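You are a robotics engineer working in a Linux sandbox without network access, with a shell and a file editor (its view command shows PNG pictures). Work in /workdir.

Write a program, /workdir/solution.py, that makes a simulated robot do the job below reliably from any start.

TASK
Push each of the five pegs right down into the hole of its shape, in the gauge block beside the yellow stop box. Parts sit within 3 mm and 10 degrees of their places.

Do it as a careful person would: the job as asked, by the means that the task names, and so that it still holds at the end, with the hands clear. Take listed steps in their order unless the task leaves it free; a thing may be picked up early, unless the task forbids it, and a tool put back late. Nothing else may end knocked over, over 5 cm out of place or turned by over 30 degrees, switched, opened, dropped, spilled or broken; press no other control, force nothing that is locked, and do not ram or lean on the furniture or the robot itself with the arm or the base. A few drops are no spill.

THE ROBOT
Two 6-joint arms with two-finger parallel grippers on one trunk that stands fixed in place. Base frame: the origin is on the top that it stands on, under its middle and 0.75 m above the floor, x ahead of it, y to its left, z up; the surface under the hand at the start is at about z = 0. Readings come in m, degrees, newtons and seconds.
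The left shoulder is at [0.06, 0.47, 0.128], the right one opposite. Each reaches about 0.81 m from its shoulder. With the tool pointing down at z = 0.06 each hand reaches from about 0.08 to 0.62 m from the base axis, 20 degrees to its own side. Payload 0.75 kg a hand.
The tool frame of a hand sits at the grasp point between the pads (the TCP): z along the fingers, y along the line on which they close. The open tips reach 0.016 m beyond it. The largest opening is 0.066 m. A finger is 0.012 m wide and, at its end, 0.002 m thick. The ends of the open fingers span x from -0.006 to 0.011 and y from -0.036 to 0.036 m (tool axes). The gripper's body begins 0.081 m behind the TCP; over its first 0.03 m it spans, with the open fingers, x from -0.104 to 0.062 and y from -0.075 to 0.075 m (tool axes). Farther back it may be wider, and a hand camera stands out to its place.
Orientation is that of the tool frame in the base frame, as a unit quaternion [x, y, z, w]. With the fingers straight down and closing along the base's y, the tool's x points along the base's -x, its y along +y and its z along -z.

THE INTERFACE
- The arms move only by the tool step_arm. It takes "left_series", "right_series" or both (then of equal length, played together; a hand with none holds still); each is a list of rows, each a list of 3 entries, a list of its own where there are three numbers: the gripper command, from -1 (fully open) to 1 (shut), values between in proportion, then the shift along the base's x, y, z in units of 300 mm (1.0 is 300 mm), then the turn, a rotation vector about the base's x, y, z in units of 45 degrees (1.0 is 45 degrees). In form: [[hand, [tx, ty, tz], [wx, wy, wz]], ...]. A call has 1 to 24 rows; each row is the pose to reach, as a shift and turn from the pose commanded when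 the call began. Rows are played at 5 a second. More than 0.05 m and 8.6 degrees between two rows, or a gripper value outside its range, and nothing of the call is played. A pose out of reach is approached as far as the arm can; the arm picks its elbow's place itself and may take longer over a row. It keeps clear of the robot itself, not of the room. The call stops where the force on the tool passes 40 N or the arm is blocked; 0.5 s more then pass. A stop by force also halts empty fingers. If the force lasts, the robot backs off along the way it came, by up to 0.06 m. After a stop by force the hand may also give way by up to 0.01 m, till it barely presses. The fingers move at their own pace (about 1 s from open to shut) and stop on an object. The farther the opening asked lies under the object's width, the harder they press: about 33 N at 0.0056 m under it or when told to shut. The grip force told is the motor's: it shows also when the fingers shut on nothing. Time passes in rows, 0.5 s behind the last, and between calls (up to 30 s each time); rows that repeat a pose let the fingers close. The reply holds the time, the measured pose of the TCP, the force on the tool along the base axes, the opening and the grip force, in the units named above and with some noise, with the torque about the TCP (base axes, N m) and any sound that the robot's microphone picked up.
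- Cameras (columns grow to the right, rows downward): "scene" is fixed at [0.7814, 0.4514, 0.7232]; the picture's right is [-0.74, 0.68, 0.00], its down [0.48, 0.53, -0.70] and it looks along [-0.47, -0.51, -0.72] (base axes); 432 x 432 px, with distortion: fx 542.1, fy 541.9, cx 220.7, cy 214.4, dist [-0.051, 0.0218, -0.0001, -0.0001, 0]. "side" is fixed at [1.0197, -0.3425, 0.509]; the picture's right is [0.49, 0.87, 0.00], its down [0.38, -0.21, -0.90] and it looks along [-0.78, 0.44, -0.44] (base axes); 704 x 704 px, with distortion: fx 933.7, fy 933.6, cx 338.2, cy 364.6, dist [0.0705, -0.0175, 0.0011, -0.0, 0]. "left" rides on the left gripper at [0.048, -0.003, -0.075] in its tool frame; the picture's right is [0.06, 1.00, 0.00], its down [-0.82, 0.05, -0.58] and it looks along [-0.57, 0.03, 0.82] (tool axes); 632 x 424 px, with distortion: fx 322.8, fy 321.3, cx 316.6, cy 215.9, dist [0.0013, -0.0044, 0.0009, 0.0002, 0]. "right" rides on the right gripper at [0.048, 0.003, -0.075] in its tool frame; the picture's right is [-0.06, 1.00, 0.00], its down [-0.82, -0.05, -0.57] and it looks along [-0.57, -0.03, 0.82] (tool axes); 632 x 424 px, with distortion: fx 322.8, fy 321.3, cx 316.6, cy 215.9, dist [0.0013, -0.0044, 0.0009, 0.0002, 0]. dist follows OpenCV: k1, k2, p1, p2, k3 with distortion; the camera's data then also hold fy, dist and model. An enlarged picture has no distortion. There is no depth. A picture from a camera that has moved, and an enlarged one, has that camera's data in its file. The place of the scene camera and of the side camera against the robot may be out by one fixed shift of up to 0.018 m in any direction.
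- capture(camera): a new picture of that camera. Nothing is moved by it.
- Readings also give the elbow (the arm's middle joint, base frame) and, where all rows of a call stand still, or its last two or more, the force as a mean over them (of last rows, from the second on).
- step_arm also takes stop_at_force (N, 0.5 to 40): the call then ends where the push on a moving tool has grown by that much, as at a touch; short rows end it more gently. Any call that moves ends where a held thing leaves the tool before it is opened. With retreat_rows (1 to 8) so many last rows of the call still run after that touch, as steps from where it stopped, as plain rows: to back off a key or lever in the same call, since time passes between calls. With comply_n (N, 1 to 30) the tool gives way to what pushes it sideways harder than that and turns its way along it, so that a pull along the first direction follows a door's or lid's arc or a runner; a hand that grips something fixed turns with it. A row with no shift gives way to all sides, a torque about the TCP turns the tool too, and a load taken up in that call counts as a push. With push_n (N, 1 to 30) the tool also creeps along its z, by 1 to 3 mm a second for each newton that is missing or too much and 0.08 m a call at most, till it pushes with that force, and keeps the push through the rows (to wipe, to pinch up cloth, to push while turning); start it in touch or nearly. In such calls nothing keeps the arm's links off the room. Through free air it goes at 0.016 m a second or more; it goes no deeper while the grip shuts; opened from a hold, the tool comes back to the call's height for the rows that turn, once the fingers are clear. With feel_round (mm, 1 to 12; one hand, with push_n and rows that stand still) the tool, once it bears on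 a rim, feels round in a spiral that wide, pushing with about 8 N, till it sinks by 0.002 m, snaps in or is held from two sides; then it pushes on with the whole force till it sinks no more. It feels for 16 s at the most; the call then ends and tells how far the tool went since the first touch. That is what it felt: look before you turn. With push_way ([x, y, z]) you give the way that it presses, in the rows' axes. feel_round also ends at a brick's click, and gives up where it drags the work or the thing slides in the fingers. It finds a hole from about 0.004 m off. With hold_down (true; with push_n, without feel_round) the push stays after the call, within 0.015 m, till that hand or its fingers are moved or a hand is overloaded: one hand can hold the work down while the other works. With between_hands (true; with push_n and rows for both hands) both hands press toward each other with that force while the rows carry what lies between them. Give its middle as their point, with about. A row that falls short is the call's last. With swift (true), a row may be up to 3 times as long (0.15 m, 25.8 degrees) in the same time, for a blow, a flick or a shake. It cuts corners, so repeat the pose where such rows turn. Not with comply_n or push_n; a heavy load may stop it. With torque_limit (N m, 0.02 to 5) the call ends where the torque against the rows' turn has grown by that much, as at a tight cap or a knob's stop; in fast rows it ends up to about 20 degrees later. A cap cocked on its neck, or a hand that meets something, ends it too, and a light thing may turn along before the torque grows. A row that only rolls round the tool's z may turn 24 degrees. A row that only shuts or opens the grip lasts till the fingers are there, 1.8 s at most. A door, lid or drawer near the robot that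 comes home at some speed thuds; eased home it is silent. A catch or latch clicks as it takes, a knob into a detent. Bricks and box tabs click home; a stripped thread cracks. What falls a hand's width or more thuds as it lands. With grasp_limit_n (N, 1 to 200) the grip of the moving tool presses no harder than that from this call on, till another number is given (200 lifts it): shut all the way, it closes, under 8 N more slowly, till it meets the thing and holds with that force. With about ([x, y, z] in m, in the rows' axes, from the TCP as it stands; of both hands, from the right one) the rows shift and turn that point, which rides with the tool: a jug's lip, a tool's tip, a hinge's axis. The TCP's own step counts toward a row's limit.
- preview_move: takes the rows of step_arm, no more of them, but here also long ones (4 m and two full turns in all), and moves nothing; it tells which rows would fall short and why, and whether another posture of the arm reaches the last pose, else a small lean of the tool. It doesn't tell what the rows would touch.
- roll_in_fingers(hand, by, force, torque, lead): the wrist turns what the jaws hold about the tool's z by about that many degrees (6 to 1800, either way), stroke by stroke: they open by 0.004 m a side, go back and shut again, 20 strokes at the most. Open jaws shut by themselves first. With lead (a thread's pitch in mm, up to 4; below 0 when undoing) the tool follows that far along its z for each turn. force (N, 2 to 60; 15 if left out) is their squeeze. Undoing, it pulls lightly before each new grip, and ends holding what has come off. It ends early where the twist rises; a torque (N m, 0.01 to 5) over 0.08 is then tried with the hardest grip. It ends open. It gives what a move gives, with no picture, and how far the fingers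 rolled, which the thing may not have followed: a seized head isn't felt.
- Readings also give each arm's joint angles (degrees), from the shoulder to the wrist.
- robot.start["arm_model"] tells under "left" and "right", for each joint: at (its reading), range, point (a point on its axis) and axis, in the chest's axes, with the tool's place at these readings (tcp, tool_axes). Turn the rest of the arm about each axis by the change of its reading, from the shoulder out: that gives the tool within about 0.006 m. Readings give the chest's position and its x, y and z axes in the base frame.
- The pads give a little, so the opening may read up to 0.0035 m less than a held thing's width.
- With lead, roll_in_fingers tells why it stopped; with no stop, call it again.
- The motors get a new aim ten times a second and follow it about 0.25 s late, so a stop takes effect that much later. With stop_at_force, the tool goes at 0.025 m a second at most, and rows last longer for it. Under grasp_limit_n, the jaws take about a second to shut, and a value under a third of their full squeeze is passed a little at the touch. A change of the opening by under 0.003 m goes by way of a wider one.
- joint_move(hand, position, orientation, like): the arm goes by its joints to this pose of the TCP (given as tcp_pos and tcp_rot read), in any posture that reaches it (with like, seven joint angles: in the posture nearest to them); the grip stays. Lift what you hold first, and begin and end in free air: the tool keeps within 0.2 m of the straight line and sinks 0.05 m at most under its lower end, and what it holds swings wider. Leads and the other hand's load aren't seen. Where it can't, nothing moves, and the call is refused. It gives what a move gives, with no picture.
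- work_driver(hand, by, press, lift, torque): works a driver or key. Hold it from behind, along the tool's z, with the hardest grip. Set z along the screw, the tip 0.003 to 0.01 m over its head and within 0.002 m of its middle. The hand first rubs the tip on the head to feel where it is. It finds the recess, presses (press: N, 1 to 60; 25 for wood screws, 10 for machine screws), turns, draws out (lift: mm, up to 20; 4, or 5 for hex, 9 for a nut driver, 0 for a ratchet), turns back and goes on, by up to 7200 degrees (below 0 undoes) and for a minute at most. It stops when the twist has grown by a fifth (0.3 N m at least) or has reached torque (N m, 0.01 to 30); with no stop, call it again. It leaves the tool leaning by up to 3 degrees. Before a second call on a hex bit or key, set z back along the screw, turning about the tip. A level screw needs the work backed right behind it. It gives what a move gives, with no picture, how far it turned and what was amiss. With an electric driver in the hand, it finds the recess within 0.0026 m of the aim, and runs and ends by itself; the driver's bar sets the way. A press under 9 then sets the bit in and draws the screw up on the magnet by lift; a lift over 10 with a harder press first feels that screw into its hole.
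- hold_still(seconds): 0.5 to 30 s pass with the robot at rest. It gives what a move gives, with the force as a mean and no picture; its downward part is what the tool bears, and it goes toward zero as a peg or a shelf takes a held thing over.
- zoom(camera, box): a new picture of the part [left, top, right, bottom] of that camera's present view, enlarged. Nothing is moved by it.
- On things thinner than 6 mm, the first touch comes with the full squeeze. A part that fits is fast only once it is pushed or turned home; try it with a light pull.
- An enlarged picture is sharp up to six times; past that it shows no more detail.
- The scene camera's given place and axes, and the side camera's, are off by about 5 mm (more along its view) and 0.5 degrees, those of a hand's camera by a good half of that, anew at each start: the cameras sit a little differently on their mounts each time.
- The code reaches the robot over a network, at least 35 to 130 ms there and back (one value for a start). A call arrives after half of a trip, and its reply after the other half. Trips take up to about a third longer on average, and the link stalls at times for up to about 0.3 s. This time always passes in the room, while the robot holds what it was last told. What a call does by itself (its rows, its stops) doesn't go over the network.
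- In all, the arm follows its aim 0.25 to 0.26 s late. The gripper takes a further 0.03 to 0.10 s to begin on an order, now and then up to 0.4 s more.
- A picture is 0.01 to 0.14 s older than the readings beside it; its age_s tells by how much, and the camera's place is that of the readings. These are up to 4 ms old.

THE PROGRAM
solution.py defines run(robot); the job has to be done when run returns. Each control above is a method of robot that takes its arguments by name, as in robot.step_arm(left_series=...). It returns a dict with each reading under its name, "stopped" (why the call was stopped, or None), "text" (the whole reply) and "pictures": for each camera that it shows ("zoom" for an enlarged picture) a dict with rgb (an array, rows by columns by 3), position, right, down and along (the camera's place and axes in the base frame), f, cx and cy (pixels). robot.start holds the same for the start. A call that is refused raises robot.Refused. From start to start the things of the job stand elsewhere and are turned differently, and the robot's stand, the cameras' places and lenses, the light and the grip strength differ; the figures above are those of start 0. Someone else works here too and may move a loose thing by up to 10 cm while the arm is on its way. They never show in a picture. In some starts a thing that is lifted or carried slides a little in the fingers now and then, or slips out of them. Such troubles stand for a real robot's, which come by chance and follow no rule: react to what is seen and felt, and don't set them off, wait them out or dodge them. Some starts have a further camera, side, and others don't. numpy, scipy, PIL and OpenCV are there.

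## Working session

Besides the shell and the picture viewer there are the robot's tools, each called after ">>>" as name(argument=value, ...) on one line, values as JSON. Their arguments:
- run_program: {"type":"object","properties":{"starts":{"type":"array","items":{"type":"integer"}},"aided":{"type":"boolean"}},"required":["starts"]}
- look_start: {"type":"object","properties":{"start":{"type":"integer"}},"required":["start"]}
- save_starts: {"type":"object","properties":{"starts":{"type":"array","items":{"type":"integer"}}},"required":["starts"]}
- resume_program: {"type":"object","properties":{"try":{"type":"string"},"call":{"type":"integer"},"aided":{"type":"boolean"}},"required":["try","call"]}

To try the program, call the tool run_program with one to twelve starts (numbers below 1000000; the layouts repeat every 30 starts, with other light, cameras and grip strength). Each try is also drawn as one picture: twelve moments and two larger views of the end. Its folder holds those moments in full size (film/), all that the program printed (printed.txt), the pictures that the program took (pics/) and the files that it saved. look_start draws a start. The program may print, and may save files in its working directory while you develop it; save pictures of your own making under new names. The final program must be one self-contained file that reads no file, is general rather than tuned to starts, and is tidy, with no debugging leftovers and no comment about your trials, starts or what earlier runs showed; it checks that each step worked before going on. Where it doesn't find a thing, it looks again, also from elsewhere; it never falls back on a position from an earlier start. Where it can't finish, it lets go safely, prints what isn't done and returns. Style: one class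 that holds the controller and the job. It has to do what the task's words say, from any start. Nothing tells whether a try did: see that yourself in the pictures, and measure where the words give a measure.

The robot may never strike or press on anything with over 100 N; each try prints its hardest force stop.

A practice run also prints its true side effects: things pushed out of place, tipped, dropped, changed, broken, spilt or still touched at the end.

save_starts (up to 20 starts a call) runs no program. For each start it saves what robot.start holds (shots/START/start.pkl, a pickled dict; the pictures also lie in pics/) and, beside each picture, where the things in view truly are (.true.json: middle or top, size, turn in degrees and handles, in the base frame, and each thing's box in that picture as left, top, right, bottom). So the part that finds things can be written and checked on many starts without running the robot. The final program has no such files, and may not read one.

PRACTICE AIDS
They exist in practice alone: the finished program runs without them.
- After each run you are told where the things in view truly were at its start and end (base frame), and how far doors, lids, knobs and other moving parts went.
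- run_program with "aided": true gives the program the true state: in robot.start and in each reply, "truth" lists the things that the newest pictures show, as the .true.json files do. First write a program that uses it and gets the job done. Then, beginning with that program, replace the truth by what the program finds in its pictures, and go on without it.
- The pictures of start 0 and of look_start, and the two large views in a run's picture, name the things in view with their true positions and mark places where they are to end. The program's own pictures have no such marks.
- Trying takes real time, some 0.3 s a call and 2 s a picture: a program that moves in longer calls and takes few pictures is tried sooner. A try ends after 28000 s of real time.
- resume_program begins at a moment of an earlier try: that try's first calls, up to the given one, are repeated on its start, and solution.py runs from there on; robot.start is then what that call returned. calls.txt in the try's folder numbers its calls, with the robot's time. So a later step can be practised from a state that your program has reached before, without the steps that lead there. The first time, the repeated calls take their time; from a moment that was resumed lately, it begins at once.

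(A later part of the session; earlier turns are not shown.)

```bash
cd /workdir && cat src/job2.py
```

```text
    # ------------------------------------------------------------ looking

    def snap(self, camera, points=None):
        """An enlarged picture of these points (or of everything) from an arm or a named fixed camera."""
        name = camera if isinstance(camera, str) else camera.name
        frame = self.fixed[name] if name in self.fixed else self.tool(camera) @ camera.lens
        whole = self.pictures[name]
        size = np.array(whole["rgb"].shape[1::-1])
        low, high = np.zeros(2), size
        if points is not None:
            lens = Record(frame=frame, f=whole["f"], centre=np.array([whole["cx"], whole["cy"]]))
            pixels = project(lens, points).clip(0, size)
            extent = size * np.clip((np.ptp(pixels, axis=0) / size).max(), 1 / 6, 1)
            low = ((pixels.min(0) + pixels.max(0) - extent) / 2).clip(0, size - extent)
            high = low + extent
        reply = self.robot.zoom(camera=name, box=[int(edge) for edge in (*low, *high)])
        return make_view(reply["pictures"]["zoom"], frame)

    def own_blockers(self, camera):
        return [] if isinstance(camera, str) else hand_bodies(self.tool(camera), camera.width)[:2]

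    def register(self, view, blockers, reach=25 * MM):
        """The move that puts a view where it must be to see the block so; None if the block is not made out."""
        found = locate(view, self.block, spun(self.block.frame, (-5, -2.5, 0, 2.5, 5)), reach, slack(10, 3),
                       blockers + self.other_pegs())
        return self.block.frame @ inv(found.frame) if found.edges > 0.55 and found.count > 50 else None

    def aim_camera(self, arm, point, subject, crossing=None):
        """Take a hand to where its camera sees the subject (points) well, if possible across a direction."""
        options = np.array(list(product((0.2, 0.25, 0.3, 0.36), np.arange(-180, 180, 15) * DEG, (25, 35, 45, 55))))
        distance, heading, elevation = options.T
        rots = tool_rot(heading, (55 - elevation) * DEG)
        eyes = point - distance[:, None] * (rots @ arm.lens[:3, 2])
        postures = self.posture(arm, pose(eyes - rots @ arm.lens[:3, 3], rots))
        costs = strain(postures) + 12 * distance + ((elevation - (50 if crossing is None else 35)) / 15) ** 2
        if crossing is not None:
            costs += 3 * np.cos(heading - crossing) ** 2
        worker = self.arm_bodies(self.other(arm))
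        blockers = worker + self.other_pegs(self.other(arm).peg) * (crossing is not None)
        for k in np.flatnonzero(costs < 20):
            costs[k] += 15 * hidden(eyes[k], subject, blockers, 2 * MM).mean()
        for k in np.argsort(costs)[:np.sum(costs < 20)]:
            if clearance(self.arm_points(arm, postures[k]), worker + self.obstacles()) > 45 * MM:
                self.travel(arm, postures[k])
                return True
        return False

    def calibrate(self, arm):
        """Place the hand's camera by the fingertips that it sees, and the hand by the block."""
        self.aim_camera(arm, self.block.frame[:3, 3], carry(self.block.frame, BLOCK.corners))
        view = self.snap(arm)
        frame, view.frame = view.frame, arm.lens
        fingers = finger_marks(arm.width)
        found = locate(view, fingers, [fingers.frame], 10 * MM, slack(4, 0.3))
        if found.edges > 0.6:
            arm.lens = inv(found.frame) @ arm.lens
        view.frame = frame = self.tool(arm) @ arm.lens
        shift = self.register(view, self.own_blockers(arm), 60 * MM)
        if shift is None:
            raise RuntimeError(f"the {arm.name} hand does not see the block")
        self.correct(arm, shift @ frame)
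        arm.calibrated = True
        self.park(arm)

    def lookouts(self):
        """The cameras to search with: the fixed ones, then each hand's from several places."""
        yield from self.fixed
        for arm, (x, y) in product(self.arms, ((0.3, -0.05), (0.5, 0.1), (0.3, 0.15), (0.3, -0.2))):
            point = np.array([x, y, 0.03])
            heading = np.arctan2(*(point - arm.shoulder)[1::-1])
            rot = tool_rot(heading, 5 * DEG)
            q = self.posture(arm, pose(point - 0.36 * rot @ arm.lens[:3, 2] - rot @ arm.lens[:3, 3], rot))
            if within_limits(q):
                self.park(self.other(arm))
                self.travel(arm, q)
                yield arm

    def find_block(self):
        places = [pose([x, y, BLOCK_TOP]) for x, y in product((0.42, 0.53, 0.64), (-0.01, 0.1, 0.21))]
        guesses = np.vstack([spun(place, np.arange(0, 360, 6)) for place in places])
        flat = slack(20, 5, rise=15, tipping=1)
        for camera in self.lookouts():
            view = self.snap(camera, around([0.53, 0.1, BLOCK_TOP], 0.25, 0.01))
            rough = locate(view, self.block, guesses, 60 * MM, flat, self.own_blockers(camera), 2.5 * MM, keep=6)
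            if rough.score == 0:
                continue
            view = self.snap(camera, carry(rough.frame, BLOCK.corners * 1.25))
            found = locate(view, self.block, spun(rough.frame, (-2, 0, 2, 178, 180, 182)), 12 * MM, flat,
                           self.own_blockers(camera))
            if found.edges > 0.6 and found.contrast > 0.15:
                self.block.frame = pose([*found.frame[:2, 3], BLOCK_TOP], turn(2, yaw_of(found.frame)))
                self.registered.clear()
                return
        raise RuntimeError("the gauge block was not found")

    def steady(self, camera):
        """Bring a camera into line with the block, where it sees the block."""
        if isinstance(camera, str) and camera in self.registered:
            return
        view = self.snap(camera, carry(self.block.frame, BLOCK.corners * 1.35))
        shift = self.register(view, self.own_blockers(camera), 40 * MM)
        if shift is None:
            return
        if isinstance(camera, str):
            prior, view.frame = view.frame, shift @ view.frame
            view.frame = nudged(view.frame, np.zeros(6))
            middle = self.block.frame[:3, 3]
            seen = carry(inv(view.frame), middle)
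            view.frame = pose(middle - prior[:3, :3] @ seen, prior[:3, :3])
            fit([(view, self.block, self.other_pegs())], [(view, slack(12, 0.4))])
            self.fixed[camera] = view.frame
            self.registered.add(camera)
        else:
            self.correct(camera, shift @ view.frame)

    def find_fixtures(self):
        """Find the plate by its handles, and the rack."""
        flat = slack(20, 5, rise=2, tipping=0.3)
        handles = Record(shape=HANDLE_MARKS, colour=HANDLE_COLOUR, frame=None)
        self.rack.frame = None
        for camera in self.lookouts():
            self.steady(camera)
            view, blockers = self.snap(camera, around([0.3, 0.05, 0.03], 0.33, 0.03)), self.own_blockers(camera)
            found = locate(view, handles, spun(pose([0.36, 0.11, 0]), np.arange(-15, 16, 1.5)), 90 * MM, flat,
                           blockers, 2.5 * MM)
            if self.plate.frame is None and found.contrast > 0.4:
                self.plate.frame = found.frame
            found = locate(view, self.rack, spun(pose([0.27, -0.05, 0]), np.arange(0, 180, 3)), 130 * MM, flat,
                           blockers, 2.5 * MM)
            if self.rack.frame is None and found.contrast > 0.4:
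                self.rack.frame = found.frame
            if self.plate.frame is not None:
                return
        raise RuntimeError("the plate was not found")

    def spots(self, camera, peg):
        """Where to look for a peg: where it last was, then the patches of its colour, area by area."""
        if peg.frame is not None:
            yield carry(peg.frame, UP * PEG_LENGTH / 2)
        for middle in ((0.27, -0.06), (0.52, 0.1), (0.27, 0.2), (0.52, -0.2)):
            view = self.snap(camera, around([*middle, 0.03], 0.22, 0.02))
            grid = np.stack(np.meshgrid(*(np.arange(-0.22, 0.22, 2 * MM) + m for m in middle), [0.03]), -1)[:, :, 0]
            pixels = project(view, grid)
            shade = sample(tint(view.image, peg.colour), pixels) * in_picture(view, pixels)
            patch = cv2.GaussianBlur(shade, (0, 0), 3.5) - 1.5 * cv2.GaussianBlur(shade, (0, 0), 12)
            for _ in range(3):
                row, column = np.unravel_index(patch.argmax(), patch.shape)
                if patch[row, column] > 0.1:
                    pixel = pixels[row, column]
                    yield cast(view, pixel, self.ground(grid[row, column]) + 20 * MM)
                cv2.circle(patch, (int(column), int(row)), 18, 0, -1)

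    def find_peg(self, peg):
        """Find a loose peg, standing or lying."""
        for camera in self.lookouts():
            self.steady(camera)
            blockers = self.obstacles(peg)[:2] + self.other_pegs(peg) + self.own_blockers(camera)
            for spot in self.spots(camera, peg):
                view = self.snap(camera, around(spot, 45 * MM, 35 * MM))
                foot = np.r_[spot[:2], self.ground(spot)]
                turns = np.arange(0, 360 / peg.kind.symmetry, 7.5)
                found = locate(view, peg, spun(pose(foot), turns), 20 * MM, slack(10, 6, 3, 0.7), blockers, keep=4)
                if found.edges < 0.8 or found.contrast < 0.4:
                    lying = locate(view, peg, lying_poses(peg.kind, foot), 20 * MM, slack(10, 6, 3, 5), blockers, keep=6)
                    found = max(found, lying, key=lambda match: match.score)
                if found.edges > 0.6 and found.contrast > 0.3:
                    if peg.frame is None or norm(found.frame[:3, 3] - peg.frame[:3, 3]) > 4 * MM:
                        peg.doubted = False
                    peg.frame = found.frame
                    return
        peg.frame = None
        raise RuntimeError(f"the {peg.name} peg was not found")

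    def sight_peg(self, arm, peg, reach):
        """Correct the hand's pose by the loose peg in front of it."""
        view = self.snap(arm, around(carry(peg.frame, UP * PEG_LENGTH / 2), reach + 20 * MM, reach + 28 * MM))
        blockers = self.own_blockers(arm) + self.other_pegs(peg) + self.obstacles(peg)[:2] * (reach < 15 * MM)
        found = locate(view, peg, spun(peg.frame, (-8, -4, 0, 4, 8)), reach, slack(8, 3), blockers, keep=4)
        if found.edges < 0.5 or found.contrast < 0.25:
            raise RuntimeError(f"the {peg.name} peg is not where it was")
        if norm(gap(found.frame, peg.frame)[:3]) > 12 * MM and not peg.doubted:
            peg.doubted = True
            raise RuntimeError(f"the {peg.name} peg may have been moved")
        self.correct(arm, peg.frame @ inv(found.frame) @ view.frame)

    def sight_load(self, arm, view=None):
        """Measure how the peg sits between the fingers."""
        peg, tool = arm.peg, self.tool(arm)
        peg.frame = tool @ arm.held
        view = view or self.snap(arm, around(carry(peg.frame, UP * PEG_LENGTH / 2), 30 * MM, 38 * MM))
        blockers = self.own_blockers(arm) + [self.block] * int(peg.depth > 0)
        for swings in ((0,), np.arange(-45, 46, 5)):
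            found = locate(view, peg, spun(tool, swings, axis=1) @ arm.held, 12 * MM, slack(4, 4), blockers, keep=4)
            if found.edges > 0.7 and found.contrast > 0.4:
                break
        if found.edges < 0.5 or found.contrast < 0.25:
            raise RuntimeError(f"the {peg.name} peg is not seen in the hand")
        peg.frame, arm.held = found.frame, inv(tool) @ found.frame

    def sight_hole(self, arm, hole, watcher):
        """Measure the held peg against the block, with the hand's own camera and the watching one."""
        peg = arm.peg
        area = np.vstack([around(hole[:3, 3], 55 * MM, 5 * MM), carry(self.tool(arm) @ arm.held, peg.shape.corners)])
        own, far = self.snap(arm, area), watcher and self.snap(watcher, area)
        self.sight_load(arm, own)
        shifts = [self.register(own, self.own_blockers(arm))]
        if far:
            hands = self.own_blockers(watcher) + hand_bodies(self.tool(arm), arm.width)
            shift = self.register(far, hands)
            if shift is None:
                far = None
            else:
                far.frame = shift @ far.frame
                found = locate(far, peg, [peg.frame], 20 * MM, slack(6, 3), hands + self.other_pegs(peg) + [self.block])
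                if found.edges > 0.5 and found.contrast > 0.25:
                    shifts.append(found.frame @ inv(peg.frame))
        start, results = (own.frame, peg.frame, far and far.frame), []
        for shift in [shift for shift in shifts if shift is not None]:
            own.frame, peg.frame = shift @ start[0], shift @ start[1]
            hand = hand_bodies(own.frame @ inv(arm.lens), arm.width)
            views, free = [(own, hand[:2])], [(own, slack(5, 2)), (peg, slack(5, 2))]
            if far:
                far.frame = start[2]
                views.append((far, hand + self.own_blockers(watcher)))
                free.append((far, slack(10, 2)))
            sights = [(view, self.block, hands + self.other_pegs()) for view, hands in views]
            sights += [(view, peg, hands + self.other_pegs(peg) + [self.block]) for view, hands in views]
            fit(sights, free)
            score = sum(found.score * found.count for found in (match(*sight) for sight in sights))
            results.append((score, own.frame, peg.frame, far and far.frame))
        if not results:
            raise RuntimeError(f"the hole for the {peg.name} peg is not seen")
        _, camera, peg.frame, far_camera = max(results, key=lambda result: result[0])
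        self.correct(arm, camera)
        if far:
            self.correct(watcher, far_camera)
        arm.held = inv(self.tool(arm)) @ peg.frame

    def sight_seat(self, arm, peg):
        """Measure how deep a released peg stands in its hole."""
        hole = self.block.frame @ peg.kind.hole
        view = self.snap(arm, around(hole[:3, 3] + UP * 20 * MM, 60 * MM, 35 * MM))
        fingers = self.own_blockers(arm)
        shift = self.register(view, fingers)
        if shift is None:
            return False
        view.frame = shift @ view.frame
        self.correct(arm, view.frame)
        guesses = [shifted(hole, -UP * depth) for depth in np.arange(0, HOLE_DEPTH + MM, 2.5 * MM)]
        blockers = self.own_blockers(arm) + self.other_pegs(peg) + [self.block]
        found = locate(view, peg, guesses, 2 * MM, slack(0.4, 1, rise=5), blockers)
        if found.edges < 0.5 or found.contrast < 0.25:
            return False
        peg.frame, peg.depth = found.frame, BLOCK_TOP - found.frame[2, 3]
        return True
```

```bash
cd /workdir && cat src/job3.py src/hook.py
```

```text
    # ------------------------------------------------------------ planning

    def holes(self, peg):
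        """The peg's poses at the mouth of its hole, one for each way it fits."""
        return spun(self.block.frame @ peg.kind.hole, np.arange(peg.kind.symmetry) * 360 / peg.kind.symmetry)

    def crowding(self, peg, tool, opening):
        """A cost for how near the hand comes to other things at a pose and on its way there."""
        obstacles = self.obstacles(peg)
        room = min(clearance(hand_points(backed(tool, back), opening), obstacles) + back / 20
                   for back in (0, 20 * MM, 45 * MM))
        floor = 0.5 * MM if lean_of(peg.frame) > 30 * DEG else 2.5 * MM
        return np.inf if room < floor else max(0, 2.5 - room / (4 * MM)) ** 2

    def grasp_options(self, peg):
        """The peg's grasps; on a lying peg they are lifted until the fingertips clear the ground."""
        grasps = Record(**vars(peg.grasps))
        grasps.costs = grasps.costs + ((grasps.tilts - 15 * DEG) / (25 * DEG)) ** 2
        if lean_of(peg.frame) > 30 * DEG:
            tools = peg.frame @ grasps.frames
            floor = carry(peg.frame, peg.shape.corners)[:, 2].min()
            lows = [hand_points(tool, width + 16 * MM)[:len(FINGER_SKINS[0]) * 2, 2].min()
                    for tool, width in zip(tools, grasps.widths)]
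            lifts = np.maximum(0, floor + 1.5 * MM - np.array(lows))
            grasps.frames = inv(peg.frame) @ shifted(tools, np.outer(lifts, UP))
            grasps.costs = (np.minimum(peg.grasps.costs, 3) + (np.arcsin(np.abs(tools[:, 2, 1])) / (8 * DEG)) ** 2
                            + (np.arccos(-tools[:, 2, 2]) / (30 * DEG)) ** 2 + 100 * (lifts > 16 * MM))
        return grasps

    def best_move(self, peg, start, goals, onward, grasps, limit=40):
        """The cheapest arm, grasp and goal for taking the peg from start; onward is each goal's own cost."""
        best, tables = None, []
        for arm in self.arms:
            takes = np.maximum(*(strain(self.posture(arm, shifted(start @ grasps.frames, UP * z))) for z in (0, 20 * MM)))
            usable = np.flatnonzero(takes + grasps.costs < limit)
            table = np.full((len(goals), len(takes)), np.inf)
            if len(usable):
                puts = strain(self.posture(arm, shifted(goals[:, None] @ grasps.frames[usable], UP * 15 * MM)))
                table[:, usable] = (takes + grasps.costs)[usable] + puts + onward[:, None]
            tables.append(table)
        tables, taking = np.array(tables), {}
        for index in np.argsort(tables, axis=None)[:1500]:
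            side, goal, g = np.unravel_index(index, tables.shape)
            cost, opening = tables[side, goal, g], grasps.widths[g] + 16 * MM
            if cost >= limit:
                break
            if g not in taking:
                taking[g] = self.crowding(peg, start @ grasps.frames[g], opening)
            if cost + taking[g] < limit:
                cost += taking[g] + self.crowding(peg, goals[goal] @ grasps.frames[g], opening - 8 * MM)
                if cost < limit:
                    limit = cost
                    best = Record(cost=cost, arm=self.arms[side], grasp=grasps.frames[g], width=grasps.widths[g],
                                  goal=goals[goal])
        return best

    def free_places(self, peg, count):
        """Level places with much room around them, where a peg can be stood."""
        obstacles = [body for body in self.obstacles(peg) if body.shape is not PLATE]
        corners = np.vstack([skin(body.shape, 30 * MM) @ body.frame[:3, :3].T + body.frame[:3, 3]
                             for body in obstacles if body.shape is not POLE])
        places = []
        for x, y in product(np.arange(0.2, 0.56, 0.03), np.arange(-0.2, 0.26, 0.03)):
            levels = {round(self.ground(np.r_[[x, y] + offset, 0]), 3) for offset in ring(40 * MM, (0, 90, 180, 270))}
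            if len(levels) == 1:
                places.append((min(norm(corners[:, :2] - [x, y]).min(), 0.12) - 0.1 * norm([x - 0.4, y]), x, y, *levels))
        chosen = []
        for room, *place in sorted(places, reverse=True):
            if room > 0.04 and all(norm(np.subtract(place, other)) > 0.08 for other in chosen):
                chosen.append(place)
        return np.vstack([spun(pose(place), np.arange(0, 360, 20)) for place in chosen[:count]])

    def plan(self, peg):
        """A move to the hole, or else to a free place from which a better grasp is to be had."""
        seats = shifted(self.holes(peg), -UP * 12 * MM)
        grasps, direct = self.grasp_options(peg), None
        if lean_of(peg.frame) < 30 * DEG:
            direct = self.best_move(peg, peg.frame, seats, np.zeros(len(seats)), grasps)
        if direct and direct.cost < 8 + 10 * peg.moves:
            return direct, True
        stands = self.free_places(peg, 4)
        upright = self.grasp_options(Record(**{**vars(peg), "frame": stands[0]}))
        onward = [self.best_move(peg, stand, seats, np.zeros(len(seats)), upright) for stand in stands]
        onward = np.array([move.cost + 3 if move else np.inf for move in onward])
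        staged = self.best_move(peg, peg.frame, stands, onward, grasps, limit=direct.cost if direct else 90)
        if not (staged or direct):
            raise RuntimeError(f"no arm can bring the {peg.name} peg to its hole")
        return staged or direct, not staged

    # ------------------------------------------------------------ handling

    def fetch(self, arm, peg, grasp, width):
        """Grip a loose peg and lift it."""
        goal = peg.frame @ grasp
        self.park(self.other(arm))
        self.travel(arm, self.posture(arm, shifted(backed(goal, 55 * MM), UP * 15 * MM)))
        self.sight_peg(arm, peg, 30 * MM)
        arm.opening = min(width + 16 * MM, FULL_OPENING)
        self.settle(arm, backed(goal, 32 * MM), 2 * MM)
        self.sight_peg(arm, peg, 8 * MM)
        self.settle(arm, backed(goal, 28 * MM), 1.5 * MM)
        self.settle(arm, goal, 1.5 * MM)
        self.sight_peg(arm, peg, 6 * MM)
        self.settle(arm, goal)
        self.grip(arm, 0)
        if abs(arm.width - width) > 5 * MM:
            raise RuntimeError(f"the fingers missed the {peg.name} peg")
        arm.peg, arm.held, arm.holding = peg, inv(self.tool(arm)) @ peg.frame, arm.width
        self.rise(arm, 60 * MM)
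        self.check_load(arm)
        self.sight_load(arm)

    def check_load(self, arm):
        if arm.peg and arm.width < arm.holding - 5 * MM:
            peg, arm.peg = arm.peg, None
            peg.frame, peg.depth = None, 0
            raise RuntimeError(f"the {peg.name} peg slipped out of the fingers")

    def let_go(self, arm):
        """Open a little and draw the hand back along the fingers."""
        arm.peg.frame, arm.peg = self.tool(arm) @ arm.held, None
        self.grip(arm, arm.width + 10 * MM)
        self.glide(arm, shifted(backed(self.tool(arm), 45 * MM), UP * 10 * MM), free=False)
        self.grip(arm, FULL_OPENING)

    def stand(self, arm, place):
        """Set the held peg upright at a free place."""
        peg = arm.peg
        self.travel(arm, self.posture(arm, shifted(place, UP * 40 * MM) @ inv(arm.held)))
        self.check_load(arm)
        self.sight_load(arm)
        self.settle(arm, shifted(place, UP * 12 * MM) @ inv(arm.held))
        self.glide(arm, shifted(place, -UP * 8 * MM) @ inv(arm.held), step=4 * MM, free=False)
        self.move(arm, [arm.q], push=1)
        peg.moves += 1
        self.let_go(arm)

    def insert(self, arm, hole):
        """Line the held peg up over its hole, put it in and push it down."""
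        peg, watcher = arm.peg, self.other(arm)

        def over(height):
            return shifted(hole, UP * height) @ inv(arm.held)

        self.travel(arm, self.posture(arm, over(45 * MM)))
        self.check_load(arm)
        subject = around(hole[:3, 3] + UP * 10 * MM, 15 * MM, 10 * MM)
        watcher = self.aim_camera(watcher, hole[:3, 3] + UP * 15 * MM, subject,
                                  crossing=np.arctan2(*over(0)[1::-1, 1]) - np.pi / 2) and watcher
        self.sight_hole(arm, hole, watcher)
        self.settle(arm, over(12 * MM), 1.5 * MM)
        self.sight_hole(arm, hole, watcher)
        for attempt in range(5):
            self.settle(arm, over(3 * MM), 0.6 * MM)
            self.sight_hole(arm, hole, watcher)
            self.settle(arm, over(2.5 * MM), 0.5 * MM)
            self.glide(arm, over(-8 * MM), step=2.5 * MM, free=False)
            self.check_load(arm)
            peg.depth = BLOCK_TOP - (self.tool(arm) @ arm.held)[2, 3]
            self.sight_hole(arm, hole, watcher)
            if peg.depth > 3 * MM:
                break
        else:
            raise RuntimeError(f"the {peg.name} peg does not enter its hole")
        self.glide(arm, over(-HOLE_DEPTH), step=3 * MM, push=6)
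        self.sight_hole(arm, hole, watcher)
        self.move(arm, [arm.q], push=1)
        self.let_go(arm)
        self.sight_seat(arm, peg)
        if watcher:
            self.sight_seat(watcher, peg)
            self.park(watcher)

    # ------------------------------------------------------------ the job

    def loose_pegs(self):
        """The pegs that are not in their holes, those for the farthest holes first."""
        return sorted((peg for peg in self.pegs if peg.depth < 3 * MM), key=lambda peg: (
            peg.failures // 2, -norm((self.block.frame @ peg.kind.hole)[:3, 3] - self.arms[0].shoulder)))

    def prepare(self):
        for arm in self.arms:
            self.jump(arm, arm.rest)
        self.find_block()
        self.find_fixtures()
        for arm in self.arms:
            self.calibrate(arm)

    def advance(self):
        for peg in self.loose_pegs():
            self.find_peg(peg)
        peg = self.loose_pegs()[0]
        move, direct = self.plan(peg)
        self.fetch(move.arm, peg, move.grasp, move.width)
        if direct:
            self.insert(move.arm, shifted(move.goal, UP * 12 * MM))
        else:
            self.stand(move.arm, move.goal)
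        self.park(move.arm)

    def run(self):
        self.prepare()
        for _ in range(8):
            if self.loose_pegs():
                self.advance()


def run(robot):
    PegJob(robot).run()


# ---- development only
import pickle, time, traceback
np.set_printoptions(precision=1, suppress=True, linewidth=220)
def fmt(g): return np.r_[g[:3]/MM, g[3:]/DEG]
def say(*a): print(*a, file=open('dev.txt', 'a'))
LOG = Record(n=0, clock=0, pics=0, last=None, fits=[])
_match, _locate, _fit = match, locate, fit
def dump(view, body, blockers, tag):
    LOG.fits.append(dict(n=view.n, tag=tag, view=view.frame, f=view.f, centre=view.centre, frame=body.frame, name=name_of(body),
                         blockers=[(b.frame, b.shape.faces) for b in blockers]))
def name_of(body):
    for n, k in KINDS.items():
        if body.shape is k.shape: return n
    return {id(BLOCK): 'block', id(RACK): 'rack', id(HANDLE_MARKS): 'handles'}.get(id(body.shape), 'fingers')
def locate(view, body, guesses, reach, freedom, blockers=(), *a, **k):
    t = time.process_time(); f = _locate(view, body, guesses, reach, freedom, blockers, *a, **k)
    if f.frame is not None:
        ref = body.frame if body.frame is not None else np.eye(4)
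        say('    loc', view.n, name_of(body)[:5], 'e%.2f c%.2f n%d' % (f.edges, f.contrast, f.count), fmt(gap(f.frame, ref)), '%.1fs' % (time.process_time()-t))
        dump(view, Record(shape=body.shape, frame=f.frame), blockers, 'loc')
    return f
def fit(sights, free, *a, **k):
    _fit(sights, free, *a, **k)
    if len(sights) > 1:
        say('    joint', ' | '.join('%d %s e%.2f n%d' % (v.n, name_of(b)[:3], m.edges, m.count) for v, b, bl in sights for m in [match(v, b, bl)]))
        for s in sights: dump(*s, 'joint')
class Spy:
    def __init__(s, robot): s.r = robot; s.start = robot.start; s.Refused = robot.Refused
    def __getattr__(s, n):
        def call(**k):
            LOG.n += 1; r = getattr(s.r, n)(**k)
            if 'clock' in r:
                LOG.clock = r['clock']; LOG.last = r
                odd = [l for l in r['text'].splitlines() if not l.startswith(('clock', 'left_', 'right_', 'chest', 'left joints', 'right joints'))]
                if odd or r['stopped']: say('  !!', LOG.n, n, r['stopped'], odd)
            return r
        return call
class DevJob(PegJob):
    def snap(s, *a, **k):
        v = super().snap(*a, **k); v.n = LOG.n; return v
    def move(s, arm, postures, **k):
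        super().move(arm, postures, **k)
        say('   mv', LOG.n, arm.name[0], 'miss', fmt(gap(forward(arm.shoulder, arm.q)[0], forward(arm.shoulder, postures[-1])[0])), 'q', (arm.q/DEG).round(), 'w%.1f' % (arm.width/MM), k or '')
    def sight_hole(s, arm, hole, watcher):
        super().sight_hole(arm, hole, watcher)
        say('  TIP', fmt(gap(arm.peg.frame, hole)), 'held', fmt(gap(arm.held, LOG.held)))
    def plan(s, peg):
        t = time.process_time(); m, d = super().plan(peg)
        say(' PLAN', peg.name, m.arm.name, 'direct' if d else 'staged', 'cost %.1f tilt %.0f w %.0f' % (m.cost, np.degrees(np.arccos(-m.grasp[2, 2])), m.width/MM), (m.goal[:3, 3]/MM).round(), '%.1fs' % (time.process_time()-t))
        LOG.held = inv(m.grasp); return m, d
    def sight_seat(s, arm, peg):
        ok = super().sight_seat(arm, peg); say(' SEAT', peg.name, arm.name, ok, '%.1f' % (peg.depth/MM)); return ok
def traced(name):
    def f(s, *a, **k):
        say(' >', name, LOG.n, LOG.clock, *[getattr(x, 'name', '') for x in a if isinstance(x, Record)])
        try: return getattr(PegJob, name)(s, *a, **k)
        except RuntimeError as e:
            if not getattr(e, 'told', 0): say(' TROUBLE', LOG.n, e); e.told = 1
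            raise
    setattr(DevJob, name, f)
for _n in ('calibrate', 'find_peg', 'fetch', 'insert', 'stand', 'let_go', 'press', 'recover', 'feel'):
    if hasattr(PegJob, _n): traced(_n)
def run(robot):
    job = DevJob(Spy(robot))
    try: job.run()
    except Exception: print(traceback.format_exc()[-700:]); say(traceback.format_exc())
    print('depths', [round(p.depth/MM, 1) for p in job.pegs], 'calls', LOG.n, 'clock', LOG.clock)
    pickle.dump(LOG.fits, open('fits.pkl', 'wb'))
```

```bash
cd /workdir && ls runs runs/008_start3 && grep -v "   mv\|    loc" runs/008_start3/dev.txt | cut -c1-170 | head -120
```

```text
runs:
003_start3
004_start3
005_start3
006_start0
006_start12
006_start20
006_start28
006_start5
006_start7
007_start9
008_start3

runs/008_start3:
calls.txt
dev.txt
film
film.png
fits.pkl
pics
printed.txt
solution.py
 > calibrate 6 4.5 left
 > calibrate 9 21.1 right
 > find_peg 14 34.9 triangular
 > find_peg 16 34.9 square
 > find_peg 18 34.9 hexagonal
 > find_peg 20 34.9 half-round
 > find_peg 22 34.9 flat
 PLAN triangular left direct cost 0.0 tilt 15 w 25 [493.  57.  44.] 0.1s
 > fetch 24 34.9 left triangular
 > insert 43 63.5 left
    joint 47 blo e0.74 n94 | 48 blo e0.83 n297 | 47 tri e0.89 n89 | 48 tri e0.93 n86
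    joint 47 blo e0.72 n94 | 48 blo e0.83 n301 | 47 tri e0.80 n115 | 48 tri e0.95 n85
  TIP [ 1.8 -0.3 43.2 -0.6  0.4 -1.3] held [ 1.1  0.1  1.   0.1 -0.2  0.5]
    joint 52 blo e0.67 n61 | 53 blo e0.79 n238 | 52 tri e0.89 n89 | 53 tri e0.91 n91
    joint 52 blo e0.65 n61 | 53 blo e0.79 n239 | 52 tri e0.91 n90 | 53 tri e0.93 n91
  TIP [ 0.4  0.3 11.4 -0.   0.7 -0.1] held [ 1.4  0.2  0.6 -0.1 -0.1  0.2]
    joint 57 blo e0.66 n65 | 58 blo e0.79 n202 | 57 tri e0.88 n89 | 58 tri e0.89 n93
    joint 57 blo e0.62 n62 | 58 blo e0.79 n203 | 57 tri e0.79 n114 | 58 tri e0.89 n95
  TIP [1.2 0.8 2.2 0.2 0.6 0.1] held [ 1.5  0.2  0.5 -0.1 -0.2  0.3]
    joint 62 blo e0.83 n63 | 63 blo e0.79 n178 | 62 tri e0.90 n62 | 63 tri e0.81 n50
    joint 62 blo e0.63 n72 | 63 blo e0.78 n186 | 62 tri e0.74 n87 | 63 tri e0.81 n49
  TIP [  1.7   1.1 -10.5  -0.6   1.1   0.5] held [ 1.1  0.2  0.6 -0.1 -0.5  0.4]
    joint 65 blo e0.81 n70 | 66 blo e0.78 n180 | 65 tri e0.90 n57 | 66 tri e0.73 n38
    joint 65 blo e0.81 n69 | 66 blo e0.78 n180 | 65 tri e0.82 n78 | 66 tri e0.74 n40
  TIP [  0.1   0.2 -18.4  -0.2  -0.1  -0.1] held [ 1.8  0.2  0.3 -0.2  0.1  0.3]
 > let_go 67 101.2 left
 SEAT triangular left True 20.2
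 SEAT triangular right True 18.9
 > find_peg 75 118.1 square
 > find_peg 76 118.1 hexagonal
 > find_peg 77 118.1 half-round
 > find_peg 78 118.1 flat
 PLAN square left direct cost 0.1 tilt 15 w 20 [485. 100.  44.] 0.1s
 > fetch 79 118.1 left square
 > insert 90 135.8 left
    joint 93 blo e0.79 n109 | 94 blo e0.78 n377 | 93 squ e0.88 n63 | 94 squ e0.86 n62
    joint 93 blo e0.76 n107 | 94 blo e0.78 n378 | 93 squ e0.88 n66 | 94 squ e0.93 n63
  TIP [-0.1  1.5 43.   0.5  0.7 -0.9] held [-0.1  0.1 -1.5  0.  -0.1  0.6]
    joint 98 blo e0.79 n106 | 99 blo e0.79 n308 | 98 squ e0.91 n75 | 99 squ e0.92 n64
    joint 98 blo e0.79 n106 | 99 blo e0.78 n308 | 98 squ e0.89 n74 | 99 squ e0.89 n66
  TIP [-0.1 -0.2 10.9 -0.3  1.2 -0.8] held [-0.2 -0.  -1.3  0.3 -0.3  0.9]
    joint 106 blo e0.74 n97 | 107 blo e0.79 n260 | 106 squ e0.88 n72 | 107 squ e0.80 n84
    joint 106 blo e0.75 n102 | 107 blo e0.80 n260 | 106 squ e0.88 n74 | 107 squ e0.84 n84
  TIP [-0.5 -0.4  3.6  0.2 -0.   1.1] held [-0.2  0.1 -1.5  0.1 -0.4 -0. ]
    joint 114 blo e0.82 n83 | 115 blo e0.81 n258 | 114 squ e0.81 n53 | 115 squ e0.75 n47
    joint 114 blo e0.74 n92 | 115 blo e0.81 n249 | 114 squ e0.80 n62 | 115 squ e0.82 n47
  TIP [-0.6 -0.4 -7.6 -0.4  0.3 -1.2] held [-0.3 -0.3 -1.2  0.9 -0.3  1. ]
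    joint 117 blo e0.83 n87 | 118 blo e0.81 n254 | 117 squ e0.78 n51 | 118 squ e0.76 n35
    joint 117 blo e0.81 n88 | 118 blo e0.81 n254 | 117 squ e0.80 n46 | 118 squ e0.86 n31
  TIP [  0.2  -0.  -18.5   0.7  -0.4   0.4] held [ 0.7 -0.7 -2.1  1.2  0.8  0.3]
 > let_go 119 178.8 left
 SEAT square left True 18.1
 SEAT square right True 18.4
 > find_peg 126 195.1 hexagonal
 > find_peg 127 195.1 half-round
 > find_peg 128 195.1 flat
 PLAN hexagonal left direct cost 0.2 tilt 25 w 23 [476. 143.  44.] 0.1s
 > fetch 129 195.1 left hexagonal
 > insert 150 224.6 left
    joint 154 blo e0.82 n118 | 155 blo e0.79 n317 | 154 hex e0.88 n98 | 155 hex e0.89 n90
    joint 154 blo e0.82 n118 | 155 blo e0.79 n317 | 154 hex e0.88 n101 | 155 hex e0.89 n96
  TIP [ 1.   2.2 44.8  0.1  0.5 -0.6] held [-1.3  0.2 -0.9 -0.   0.   0.1]
    joint 157 blo e0.77 n152 | 158 blo e0.79 n299 | 157 hex e0.88 n106 | 158 hex e0.81 n100
    joint 157 blo e0.76 n152 | 158 blo e0.79 n299 | 157 hex e0.89 n103 | 158 hex e0.83 n98
  TIP [-0.1 -0.3 13.2  0.1 -0.2  0.2] held [-1.1  0.2 -0.9 -0.1  0.2  0. ]
    joint 165 blo e0.75 n150 | 166 blo e0.78 n265 | 165 hex e0.87 n106 | 166 hex e0.81 n96
    joint 165 blo e0.74 n151 | 166 blo e0.78 n265 | 165 hex e0.87 n105 | 166 hex e0.82 n96
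  TIP [-0.1  0.2  5.2 -0.3  0.4  0. ] held [-1.1  0.1 -1.1  0.1  0.1  0. ]
    joint 174 blo e0.77 n137 | 175 blo e0.80 n248 | 174 hex e0.86 n82 | 175 hex e0.80 n69
    joint 174 blo e0.77 n135 | 175 blo e0.79 n248 | 174 hex e0.83 n80 | 175 hex e0.77 n66
  TIP [ 0.2 -0.4 -1.7  1.2  1.1 -0.2] held [ 1.2  0.4 -2.7 -0.4  4.   0.1]
    joint 179 blo e0.76 n150 | 180 blo e0.77 n260 | 179 hex e0.86 n102 | 180 hex e0.79 n94
    joint 179 blo e0.76 n149 | 180 blo e0.77 n260 | 179 hex e0.86 n117 | 180 hex e0.80 n97
  TIP [-0.3  0.6  4.   0.1  0.4  0.8] held [ 0.6  0.5 -2.3 -0.6  3.4 -0.2]
    joint 188 blo e0.77 n147 | 189 blo e0.81 n243 | 188 hex e0.86 n83 | 189 hex e0.74 n71
    joint 188 blo e0.77 n148 | 189 blo e0.81 n243 | 188 hex e0.85 n98 | 189 hex e0.75 n73
  TIP [ 1.  -0.6 -1.3 -0.2  0.5  0. ] held [ 2.1  0.5 -3.6 -0.7  5.3 -0.3]
    joint 192 blo e0.78 n147 | 193 blo e0.78 n258 | 192 hex e0.86 n102 | 193 hex e0.78 n97
    joint 192 blo e0.78 n146 | 193 blo e0.78 n258 | 192 hex e0.86 n118 | 193 hex e0.79 n97
  TIP [-0.2  0.1  4.   0.6  0.4 -0.2] held [ 1.4  0.5 -3.  -0.6  5.  -0.1]
    joint 200 blo e0.80 n142 | 201 blo e0.82 n242 | 200 hex e0.88 n82 | 201 hex e0.77 n74
    joint 200 blo e0.80 n143 | 201 blo e0.82 n242 | 200 hex e0.87 n84 | 201 hex e0.80 n71
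  TIP [ 0.6 -0.5 -0.8  1.2  2.  -0.4] held [ 3.8  0.5 -4.9 -0.5  9.2 -0.1]
    joint 205 blo e0.79 n147 | 206 blo e0.78 n257 | 205 hex e0.87 n102 | 206 hex e0.80 n97
    joint 205 blo e0.79 n147 | 206 blo e0.77 n257 | 205 hex e0.87 n103 | 206 hex e0.80 n99
  TIP [ 0.4 -0.   3.5  0.1  0.3  0.2] held [ 3.2  0.4 -4.5 -0.5  8.8 -0.1]
    joint 210 blo e0.79 n153 | 211 blo e0.77 n233 | 210 hex e0.87 n71 | 211 hex e0.78 n62
    joint 210 blo e0.31 n146 | 211 blo e0.77 n241 | 210 hex e0.81 n81 | 211 hex e0.71 n65
  TIP [-0.5 -0.  -9.1  0.6 -0.6  0.1] held [ 3.9  0.4 -5.  -0.5  9.3  0. ]
    joint 213 blo e0.79 n176 | 214 blo e0.78 n240 | 213 hex e0.83 n59 | 214 hex e0.75 n47
    joint 213 blo e0.79 n178 | 214 blo e0.78 n240 | 213 hex e0.82 n60 | 214 hex e0.75 n45
  TIP [ -0.4  -0.2 -18.    0.3   0.1  -0.2] held [ 4.1  0.6 -5.4 -0.7  9.8  0.2]
 > let_go 215 314.9 left
 SEAT hexagonal left True 16.3
 SEAT hexagonal right True 18.7
 > find_peg 223 332.0 half-round
 > find_peg 224 332.0 flat
 PLAN half-round left direct cost 0.7 tilt 10 w 20 [467. 187.  44.] 0.1s
 > fetch 225 332.0 left half-round
 > insert 236 348.9 left
    joint 240 blo e0.87 n102 | 241 blo e0.78 n231 | 240 hal e0.84 n72 | 241 hal e0.89 n75
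    joint 240 blo e0.86 n107 | 241 blo e0.78 n232 | 240 hal e0.85 n80 | 241 hal e0.87 n80
  TIP [ 1.5  0.3 46.  -0.9  0.4 -1.6] held [ 0.9  0.3 -0.4 -0.1  0.1  0.2]
    joint 243 blo e0.72 n49 | 244 blo e0.82 n203 | 243 hal e0.84 n84 | 244 hal e0.89 n79
    joint 243 blo e0.69 n50 | 244 blo e0.82 n203 | 243 hal e0.81 n99 | 244 hal e0.90 n86
  TIP [ 0.4 -0.9 11.6 -0.2 -0.7 -0.3] held [ 0.8  0.4 -0.5 -0.1 -0.  -0.1]
    joint 251 blo e0.72 n45 | 252 blo e0.80 n174 | 251 hal e0.83 n103 | 252 hal e0.87 n87
  TIP [ 0.   0.3  2.4  0.2 -0.1 -0.8] held [ 1.   0.3 -0.6  0.1  0.1  0.1]
    joint 254 blo e0.79 n38 | 255 blo e0.79 n163 | 254 hal e0.82 n64 | 255 hal e0.92 n51
  TIP [-0.1 -0.1 -8.2  0.1  0.1 -0.9] held [ 0.7  0.5 -0.4 -0.3 -0.1  1.1]
    joint 257 blo e0.86 n49 | 258 blo e0.81 n165 | 257 hal e0.84 n54 | 258 hal e0.89 n33
    joint 257 blo e0.86 n46 | 258 blo e0.81 n165 | 257 hal e0.82 n57 | 258 hal e0.89 n39
  TIP [  0.4   0.2 -17.7   0.7  -0.8   0.1] held [-0.7  0.3 -0.4  0.  -1.2  1.5]
 > let_go 259 386.1 left
 SEAT half-round left True 17.0
 SEAT half-round right True 18.5
 > find_peg 267 404.1 flat
 PLAN flat left direct cost 0.3 tilt 10 w 12 [459. 230.  44.] 0.1s
 > fetch 268 404.1 left flat
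 > insert 285 427.3 left
```

```bash
cd /workdir && awk '/> insert 150/,/> let_go 215/' runs/008_start3/dev.txt | grep -v "    loc\|joint" | cut -c1-170; awk '/> insert 285/,0' runs/008_start3/dev.txt | grep -v "    loc\|joint" | cut -c1-170
```

```text
 > insert 150 224.6 left
   mv 151 l miss [ 0.5  0.5  2.  -0.4 -0.   0.1] q [-43.  29.  74.   9.  54. -15.] w22.4 
   mv 153 r miss [ 0.8  0.4  0.8  0.2 -0.2  0.1] q [ 65.  31.  71. -13.  51.  25.] w66.1 
  TIP [ 1.   2.2 44.8  0.1  0.5 -0.6] held [-1.3  0.2 -0.9 -0.   0.   0.1]
   mv 156 l miss [ 0.2 -0.2  1.2 -0.2  0.  -0.1] q [-43.  30.  78.  10.  48. -17.] w22.4 
  TIP [-0.1 -0.3 13.2  0.1 -0.2  0.2] held [-1.1  0.2 -0.9 -0.1  0.2  0. ]
   mv 159 l miss [-0.4 -0.5  0.9 -0.3 -0.1 -0.2] q [-43.  31.  79.  10.  46. -16.] w22.4 
   mv 160 l miss [-0.5  0.  -0.5 -0.3  0.1  0.3] q [-43.  31.  79.  10.  46. -17.] w22.4 
   mv 161 l miss [-0.2  0.2 -0.9  0.2 -0.1  0. ] q [-43.  31.  79.  10.  46. -17.] w22.4 
   mv 162 l miss [-0.6 -0.5  5.2 -0.3 -0.3 -0.1] q [-43.  30.  79.  10.  47. -17.] w22.4 
   mv 163 l miss [-0.8 -0.2 -0.7  0.2  0.3 -0. ] q [-43.  31.  79.  10.  47. -16.] w22.4 
   mv 164 l miss [ 0.1  0.8  1.8 -0.1  0.1  0.1] q [-43.  31.  79.  10.  47. -16.] w22.4 
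  TIP [-0.1  0.2  5.2 -0.3  0.4  0. ] held [-1.1  0.1 -1.1  0.1  0.1  0. ]
   mv 167 l miss [ 0.8  0.   1.5 -0.3  0.1  0.1] q [-43.  31.  79.  10.  46. -17.] w22.4 
   mv 168 l miss [ 0.2 -1.  -0.1 -0.1 -0.5  0.2] q [-43.  31.  80.  11.  46. -18.] w22.4 
   mv 169 l miss [-0.8 -1.1 -0.5 -0.2  0.1 -0.3] q [-43.  31.  80.  10.  46. -16.] w22.4 
   mv 170 l miss [ 0.6  0.3  0.9  0.3 -0.   0.1] q [-43.  31.  79.  11.  47. -17.] w22.4 
   mv 171 l miss [ 0.8  0.6  1.1  0.3 -0.1  0. ] q [-43.  31.  79.  11.  47. -17.] w22.4 
   mv 172 l miss [-0.4 -0.3  1.  -0.2 -0.1  0.1] q [-43.  31.  80.  10.  46. -17.] w22.4 
   mv 173 l miss [ 1.3 -1.4  6.8 -0.6 -0.8  0. ] q [-43.  31.  80.  11.  44. -18.] w22.4 {'free': False}
  TIP [ 0.2 -0.4 -1.7  1.2  1.1 -0.2] held [ 1.2  0.4 -2.7 -0.4  4.   0.1]
   mv 176 l miss [-0.2 -0.4  1.4 -0.1 -0.1 -0.4] q [-43.  29.  82.  11.  42. -18.] w22.4 
   mv 177 l miss [ 0.  -0.2  1.7 -0.3 -0.1  0. ] q [-43.  29.  82.  11.  42. -18.] w22.4 
   mv 178 l miss [-0.2  0.4  0.3 -0.   0.1  0.2] q [-43.  30.  82.  11.  42. -18.] w22.4 
  TIP [-0.3  0.6  4.   0.1  0.4  0.8] held [ 0.6  0.5 -2.3 -0.6  3.4 -0.2]
   mv 181 l miss [-0.2 -0.1  1.2  0.2  0.1  0. ] q [-43.  29.  82.  11.  42. -17.] w22.4 
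   mv 182 l miss [-0.   0.4 -1.3  0.2 -0.1 -0. ] q [-43.  30.  83.  11.  41. -18.] w22.4 
   mv 183 l miss [-0.2  0.5 -0.2  0.1 -0.1  0.1] q [-43.  29.  83.  11.  41. -18.] w22.4 
   mv 184 l miss [-0.5 -0.2  0.6  0.   0.1  0.1] q [-43.  29.  83.  11.  42. -17.] w22.4 
   mv 185 l miss [-0.7 -0.6 -1.6  0.   0.1 -0.2] q [-43.  30.  83.  11.  41. -17.] w22.4 
   mv 186 l miss [ 0.3 -0.1  0.9 -0.  -0.3  0.1] q [-43.  29.  83.  11.  41. -18.] w22.4 
   mv 187 l miss [ 1.1 -0.6  7.3 -0.6 -0.5  0.1] q [-43.  30.  83.  11.  40. -18.] w22.4 {'free': False}
  TIP [ 1.  -0.6 -1.3 -0.2  0.5  0. ] held [ 2.1  0.5 -3.6 -0.7  5.3 -0.3]
   mv 190 l miss [-0.8  0.1 -1.8  0.1  0.4  0.1] q [-43.  29.  84.  12.  40. -18.] w22.4 
   mv 191 l miss [-0.1 -0.2 -0.2  0.2 -0.2 -0.3] q [-43.  29.  84.  12.  40. -18.] w22.4 
  TIP [-0.2  0.1  4.   0.6  0.4 -0.2] held [ 1.4  0.5 -3.  -0.6  5.  -0.1]
   mv 194 l miss [ 0.9  1.3  0.7  0.1 -0.   0.3] q [-43.  29.  84.  12.  39. -19.] w22.4 
   mv 195 l miss [-0.2  0.2 -0.7 -0.1  0.1 -0.1] q [-43.  29.  85.  12.  39. -18.] w22.4 
   mv 196 l miss [ 0.6 -1.   0.8 -0.2  0.1 -0.1] q [-43.  29.  84.  12.  39. -18.] w22.4 
   mv 197 l miss [-0.4 -0.7  0.5 -0.2 -0.1  0. ] q [-43.  29.  85.  12.  39. -19.] w22.4 
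   mv 198 l miss [ 0.1  0.1  0.4 -0.2 -0.  -0. ] q [-43.  29.  85.  12.  39. -18.] w22.4 
   mv 199 l miss [ 2.1 -1.1  7.6 -0.6 -0.9 -0.1] q [-43.  29.  85.  13.  37. -19.] w22.4 {'free': False}
  TIP [ 0.6 -0.5 -0.8  1.2  2.  -0.4] held [ 3.8  0.5 -4.9 -0.5  9.2 -0.1]
   mv 202 l miss [-0.5  0.4  0.8 -0.   0.  -0. ] q [-43.  27.  88.  15.  34. -21.] w22.4 
   mv 203 l miss [ 0.3 -0.9  1.  -0.3 -0.2 -0. ] q [-43.  27.  88.  15.  33. -22.] w22.4 
   mv 204 l miss [ 0.2 -0.4 -0.3  0.  -0.  -0.1] q [-43.  27.  88.  15.  34. -21.] w22.4 
  TIP [ 0.4 -0.   3.5  0.1  0.3  0.2] held [ 3.2  0.4 -4.5 -0.5  8.8 -0.1]
   mv 207 l miss [ 0.6 -0.5  0.5  0.1 -0.  -0.1] q [-43.  27.  88.  15.  33. -21.] w22.4 
   mv 208 l miss [ 0.2 -0.2 -0.1  0.1 -0.  -0.1] q [-43.  27.  88.  15.  33. -21.] w22.4 
   mv 209 l miss [-0.8 -0.2 -0.3  0.2 -0.2  0. ] q [-44.  28.  89.  17.  31. -23.] w22.4 {'free': False}
  TIP [-0.5 -0.  -9.1  0.6 -0.6  0.1] held [ 3.9  0.4 -5.  -0.5  9.3  0. ]
   mv 212 l miss [-0.1 -0.5  1.5 -0.2 -0.3 -0.2] q [-43.  29.  90.  15.  29. -22.] w22.4 {'push': 6}
  TIP [ -0.4  -0.2 -18.    0.3   0.1  -0.2] held [ 4.1  0.6 -5.4 -0.7  9.8  0.2]
   mv 215 l miss [-0.  -0.  -0.1 -0.1  0.  -0. ] q [-43.  29.  90.  15.  29. -22.] w22.4 {'push': 1}
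 > let_go 215 314.9 left
 > insert 285 427.3 left
   mv 287 l miss [-1.8  1.5 -1.1  0.2  0.2  0.1] q [-38.  31.  68.  13.  82. -84.] w11.0 
   mv 289 r miss [-0.5 -0.3 -0.3 -0.1  0.1 -0.1] q [ 71.  47.  44. -14.  63.  28.] w66.1 
  TIP [-0.9  3.8 38.7 -0.2  0.9 -0.8] held [-0.7  0.3  3.5 -0.  -0.2 -0.4]
   mv 292 l miss [ 0.5 -1.5  0.4 -0.2  0.1 -0. ] q [-38.  32.  71.  13.  77. -86.] w11.0 
   mv 293 l miss [-0.1 -0.8  2.9 -0.5 -0.5 -0. ] q [-38.  32.  72.  14.  76. -86.] w11.0 
   mv 294 l miss [ 0.5  0.1  0.7 -0.1 -0.1  0. ] q [-38.  32.  72.  14.  77. -86.] w11.0 
  TIP [ 0.6  0.3 12.4  0.2  0.2 -0.8] held [-0.6  0.2  3.1 -0.  -0.4  0.6]
   mv 297 l miss [ 0.6  0.3  0.5  0.1 -0.  -0.2] q [-38.  32.  73.  14.  75. -87.] w11.0 
   mv 298 l miss [-0.2  0.1  0.7 -0.2 -0.  -0.1] q [-38.  32.  73.  14.  75. -87.] w11.0 
   mv 299 l miss [-0.5 -0.   0.6 -0.2  0.1 -0.2] q [-38.  32.  73.  14.  75. -87.] w11.0 
   mv 300 l miss [ 0.8  0.6 -0.6  0.1 -0.1  0.3] q [-38.  32.  73.  14.  75. -88.] w11.0 
   mv 301 l miss [-0.2 -0.7  0.8  0.  -0.1  0.1] q [-38.  32.  73.  14.  75. -87.] w11.0 
   mv 302 l miss [-0.5 -0.7  0.9 -0.3 -0.1 -0. ] q [-38.  32.  73.  14.  75. -87.] w11.0 
  TIP [-0.2 -1.2  4.5  0.1 -0.9 -0.2] held [-0.6  0.2  2.9  0.1 -0.6  0.5]
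   mv 305 l miss [-0.6  0.2 -0.2 -0.1  0.  -0.1] q [-38.  32.  73.  13.  75. -87.] w11.0 
   mv 306 l miss [ 0.6  0.1  0.3  0.1 -0.3 -0.3] q [-38.  32.  73.  13.  75. -87.] w11.0 
   mv 307 l miss [ 0.1 -0.3 -0.2 -0.2  0.2  0.4] q [-38.  33.  72.  13.  75. -87.] w11.0 
   mv 308 l miss [-0.3  0.2 -0.1 -0.   0.2 -0. ] q [-38.  33.  73.  13.  75. -87.] w11.0 
   mv 309 l miss [ 0.1  0.3  0.6 -0.  -0.1  0.1] q [-38.  33.  74.  13.  73. -87.] w11.0 {'free': False}
  TIP [-0.4 -0.  -8.5 -0.5  1.   0.6] held [-0.1  0.3  3.2 -0.1  0.2  0.3]
   mv 312 l miss [-0.  -0.3  1.6  0.  -0.2 -0.1] q [-38.  33.  76.  14.  71. -88.] w11.1 {'push': 6}
  TIP [ -0.3  -0.3 -18.3   0.4   0.   -0.2] held [ 0.7  0.8  2.4 -0.8  0.6  0.4]
   mv 315 l miss [-0.  -0.1  0.1  0.1 -0.  -0.1] q [-39.  33.  76.  14.  71. -88.] w11.0 {'push': 1}
 > let_go 315 472.8 left
   mv 317 l miss [-0.2  1.2  1.4  0.1  0.1 -0.2] q [-40.  31.  69.  14.  80. -87.] w21.1 {'free': False}
 SEAT flat left False 7.4
 SEAT flat right True 18.4
   mv 322 r miss [ 0.4  0.1 -0.2 -0.  -0.1  0. ] q [ -7. -15. 100.  -0.  95.  -7.] w66.1 
   mv 323 l miss [-2.4  0.6  6.6  0.4 -1.2  0.1] q [  7. -16.  99.   0.  95.   7.] w65.9 
```

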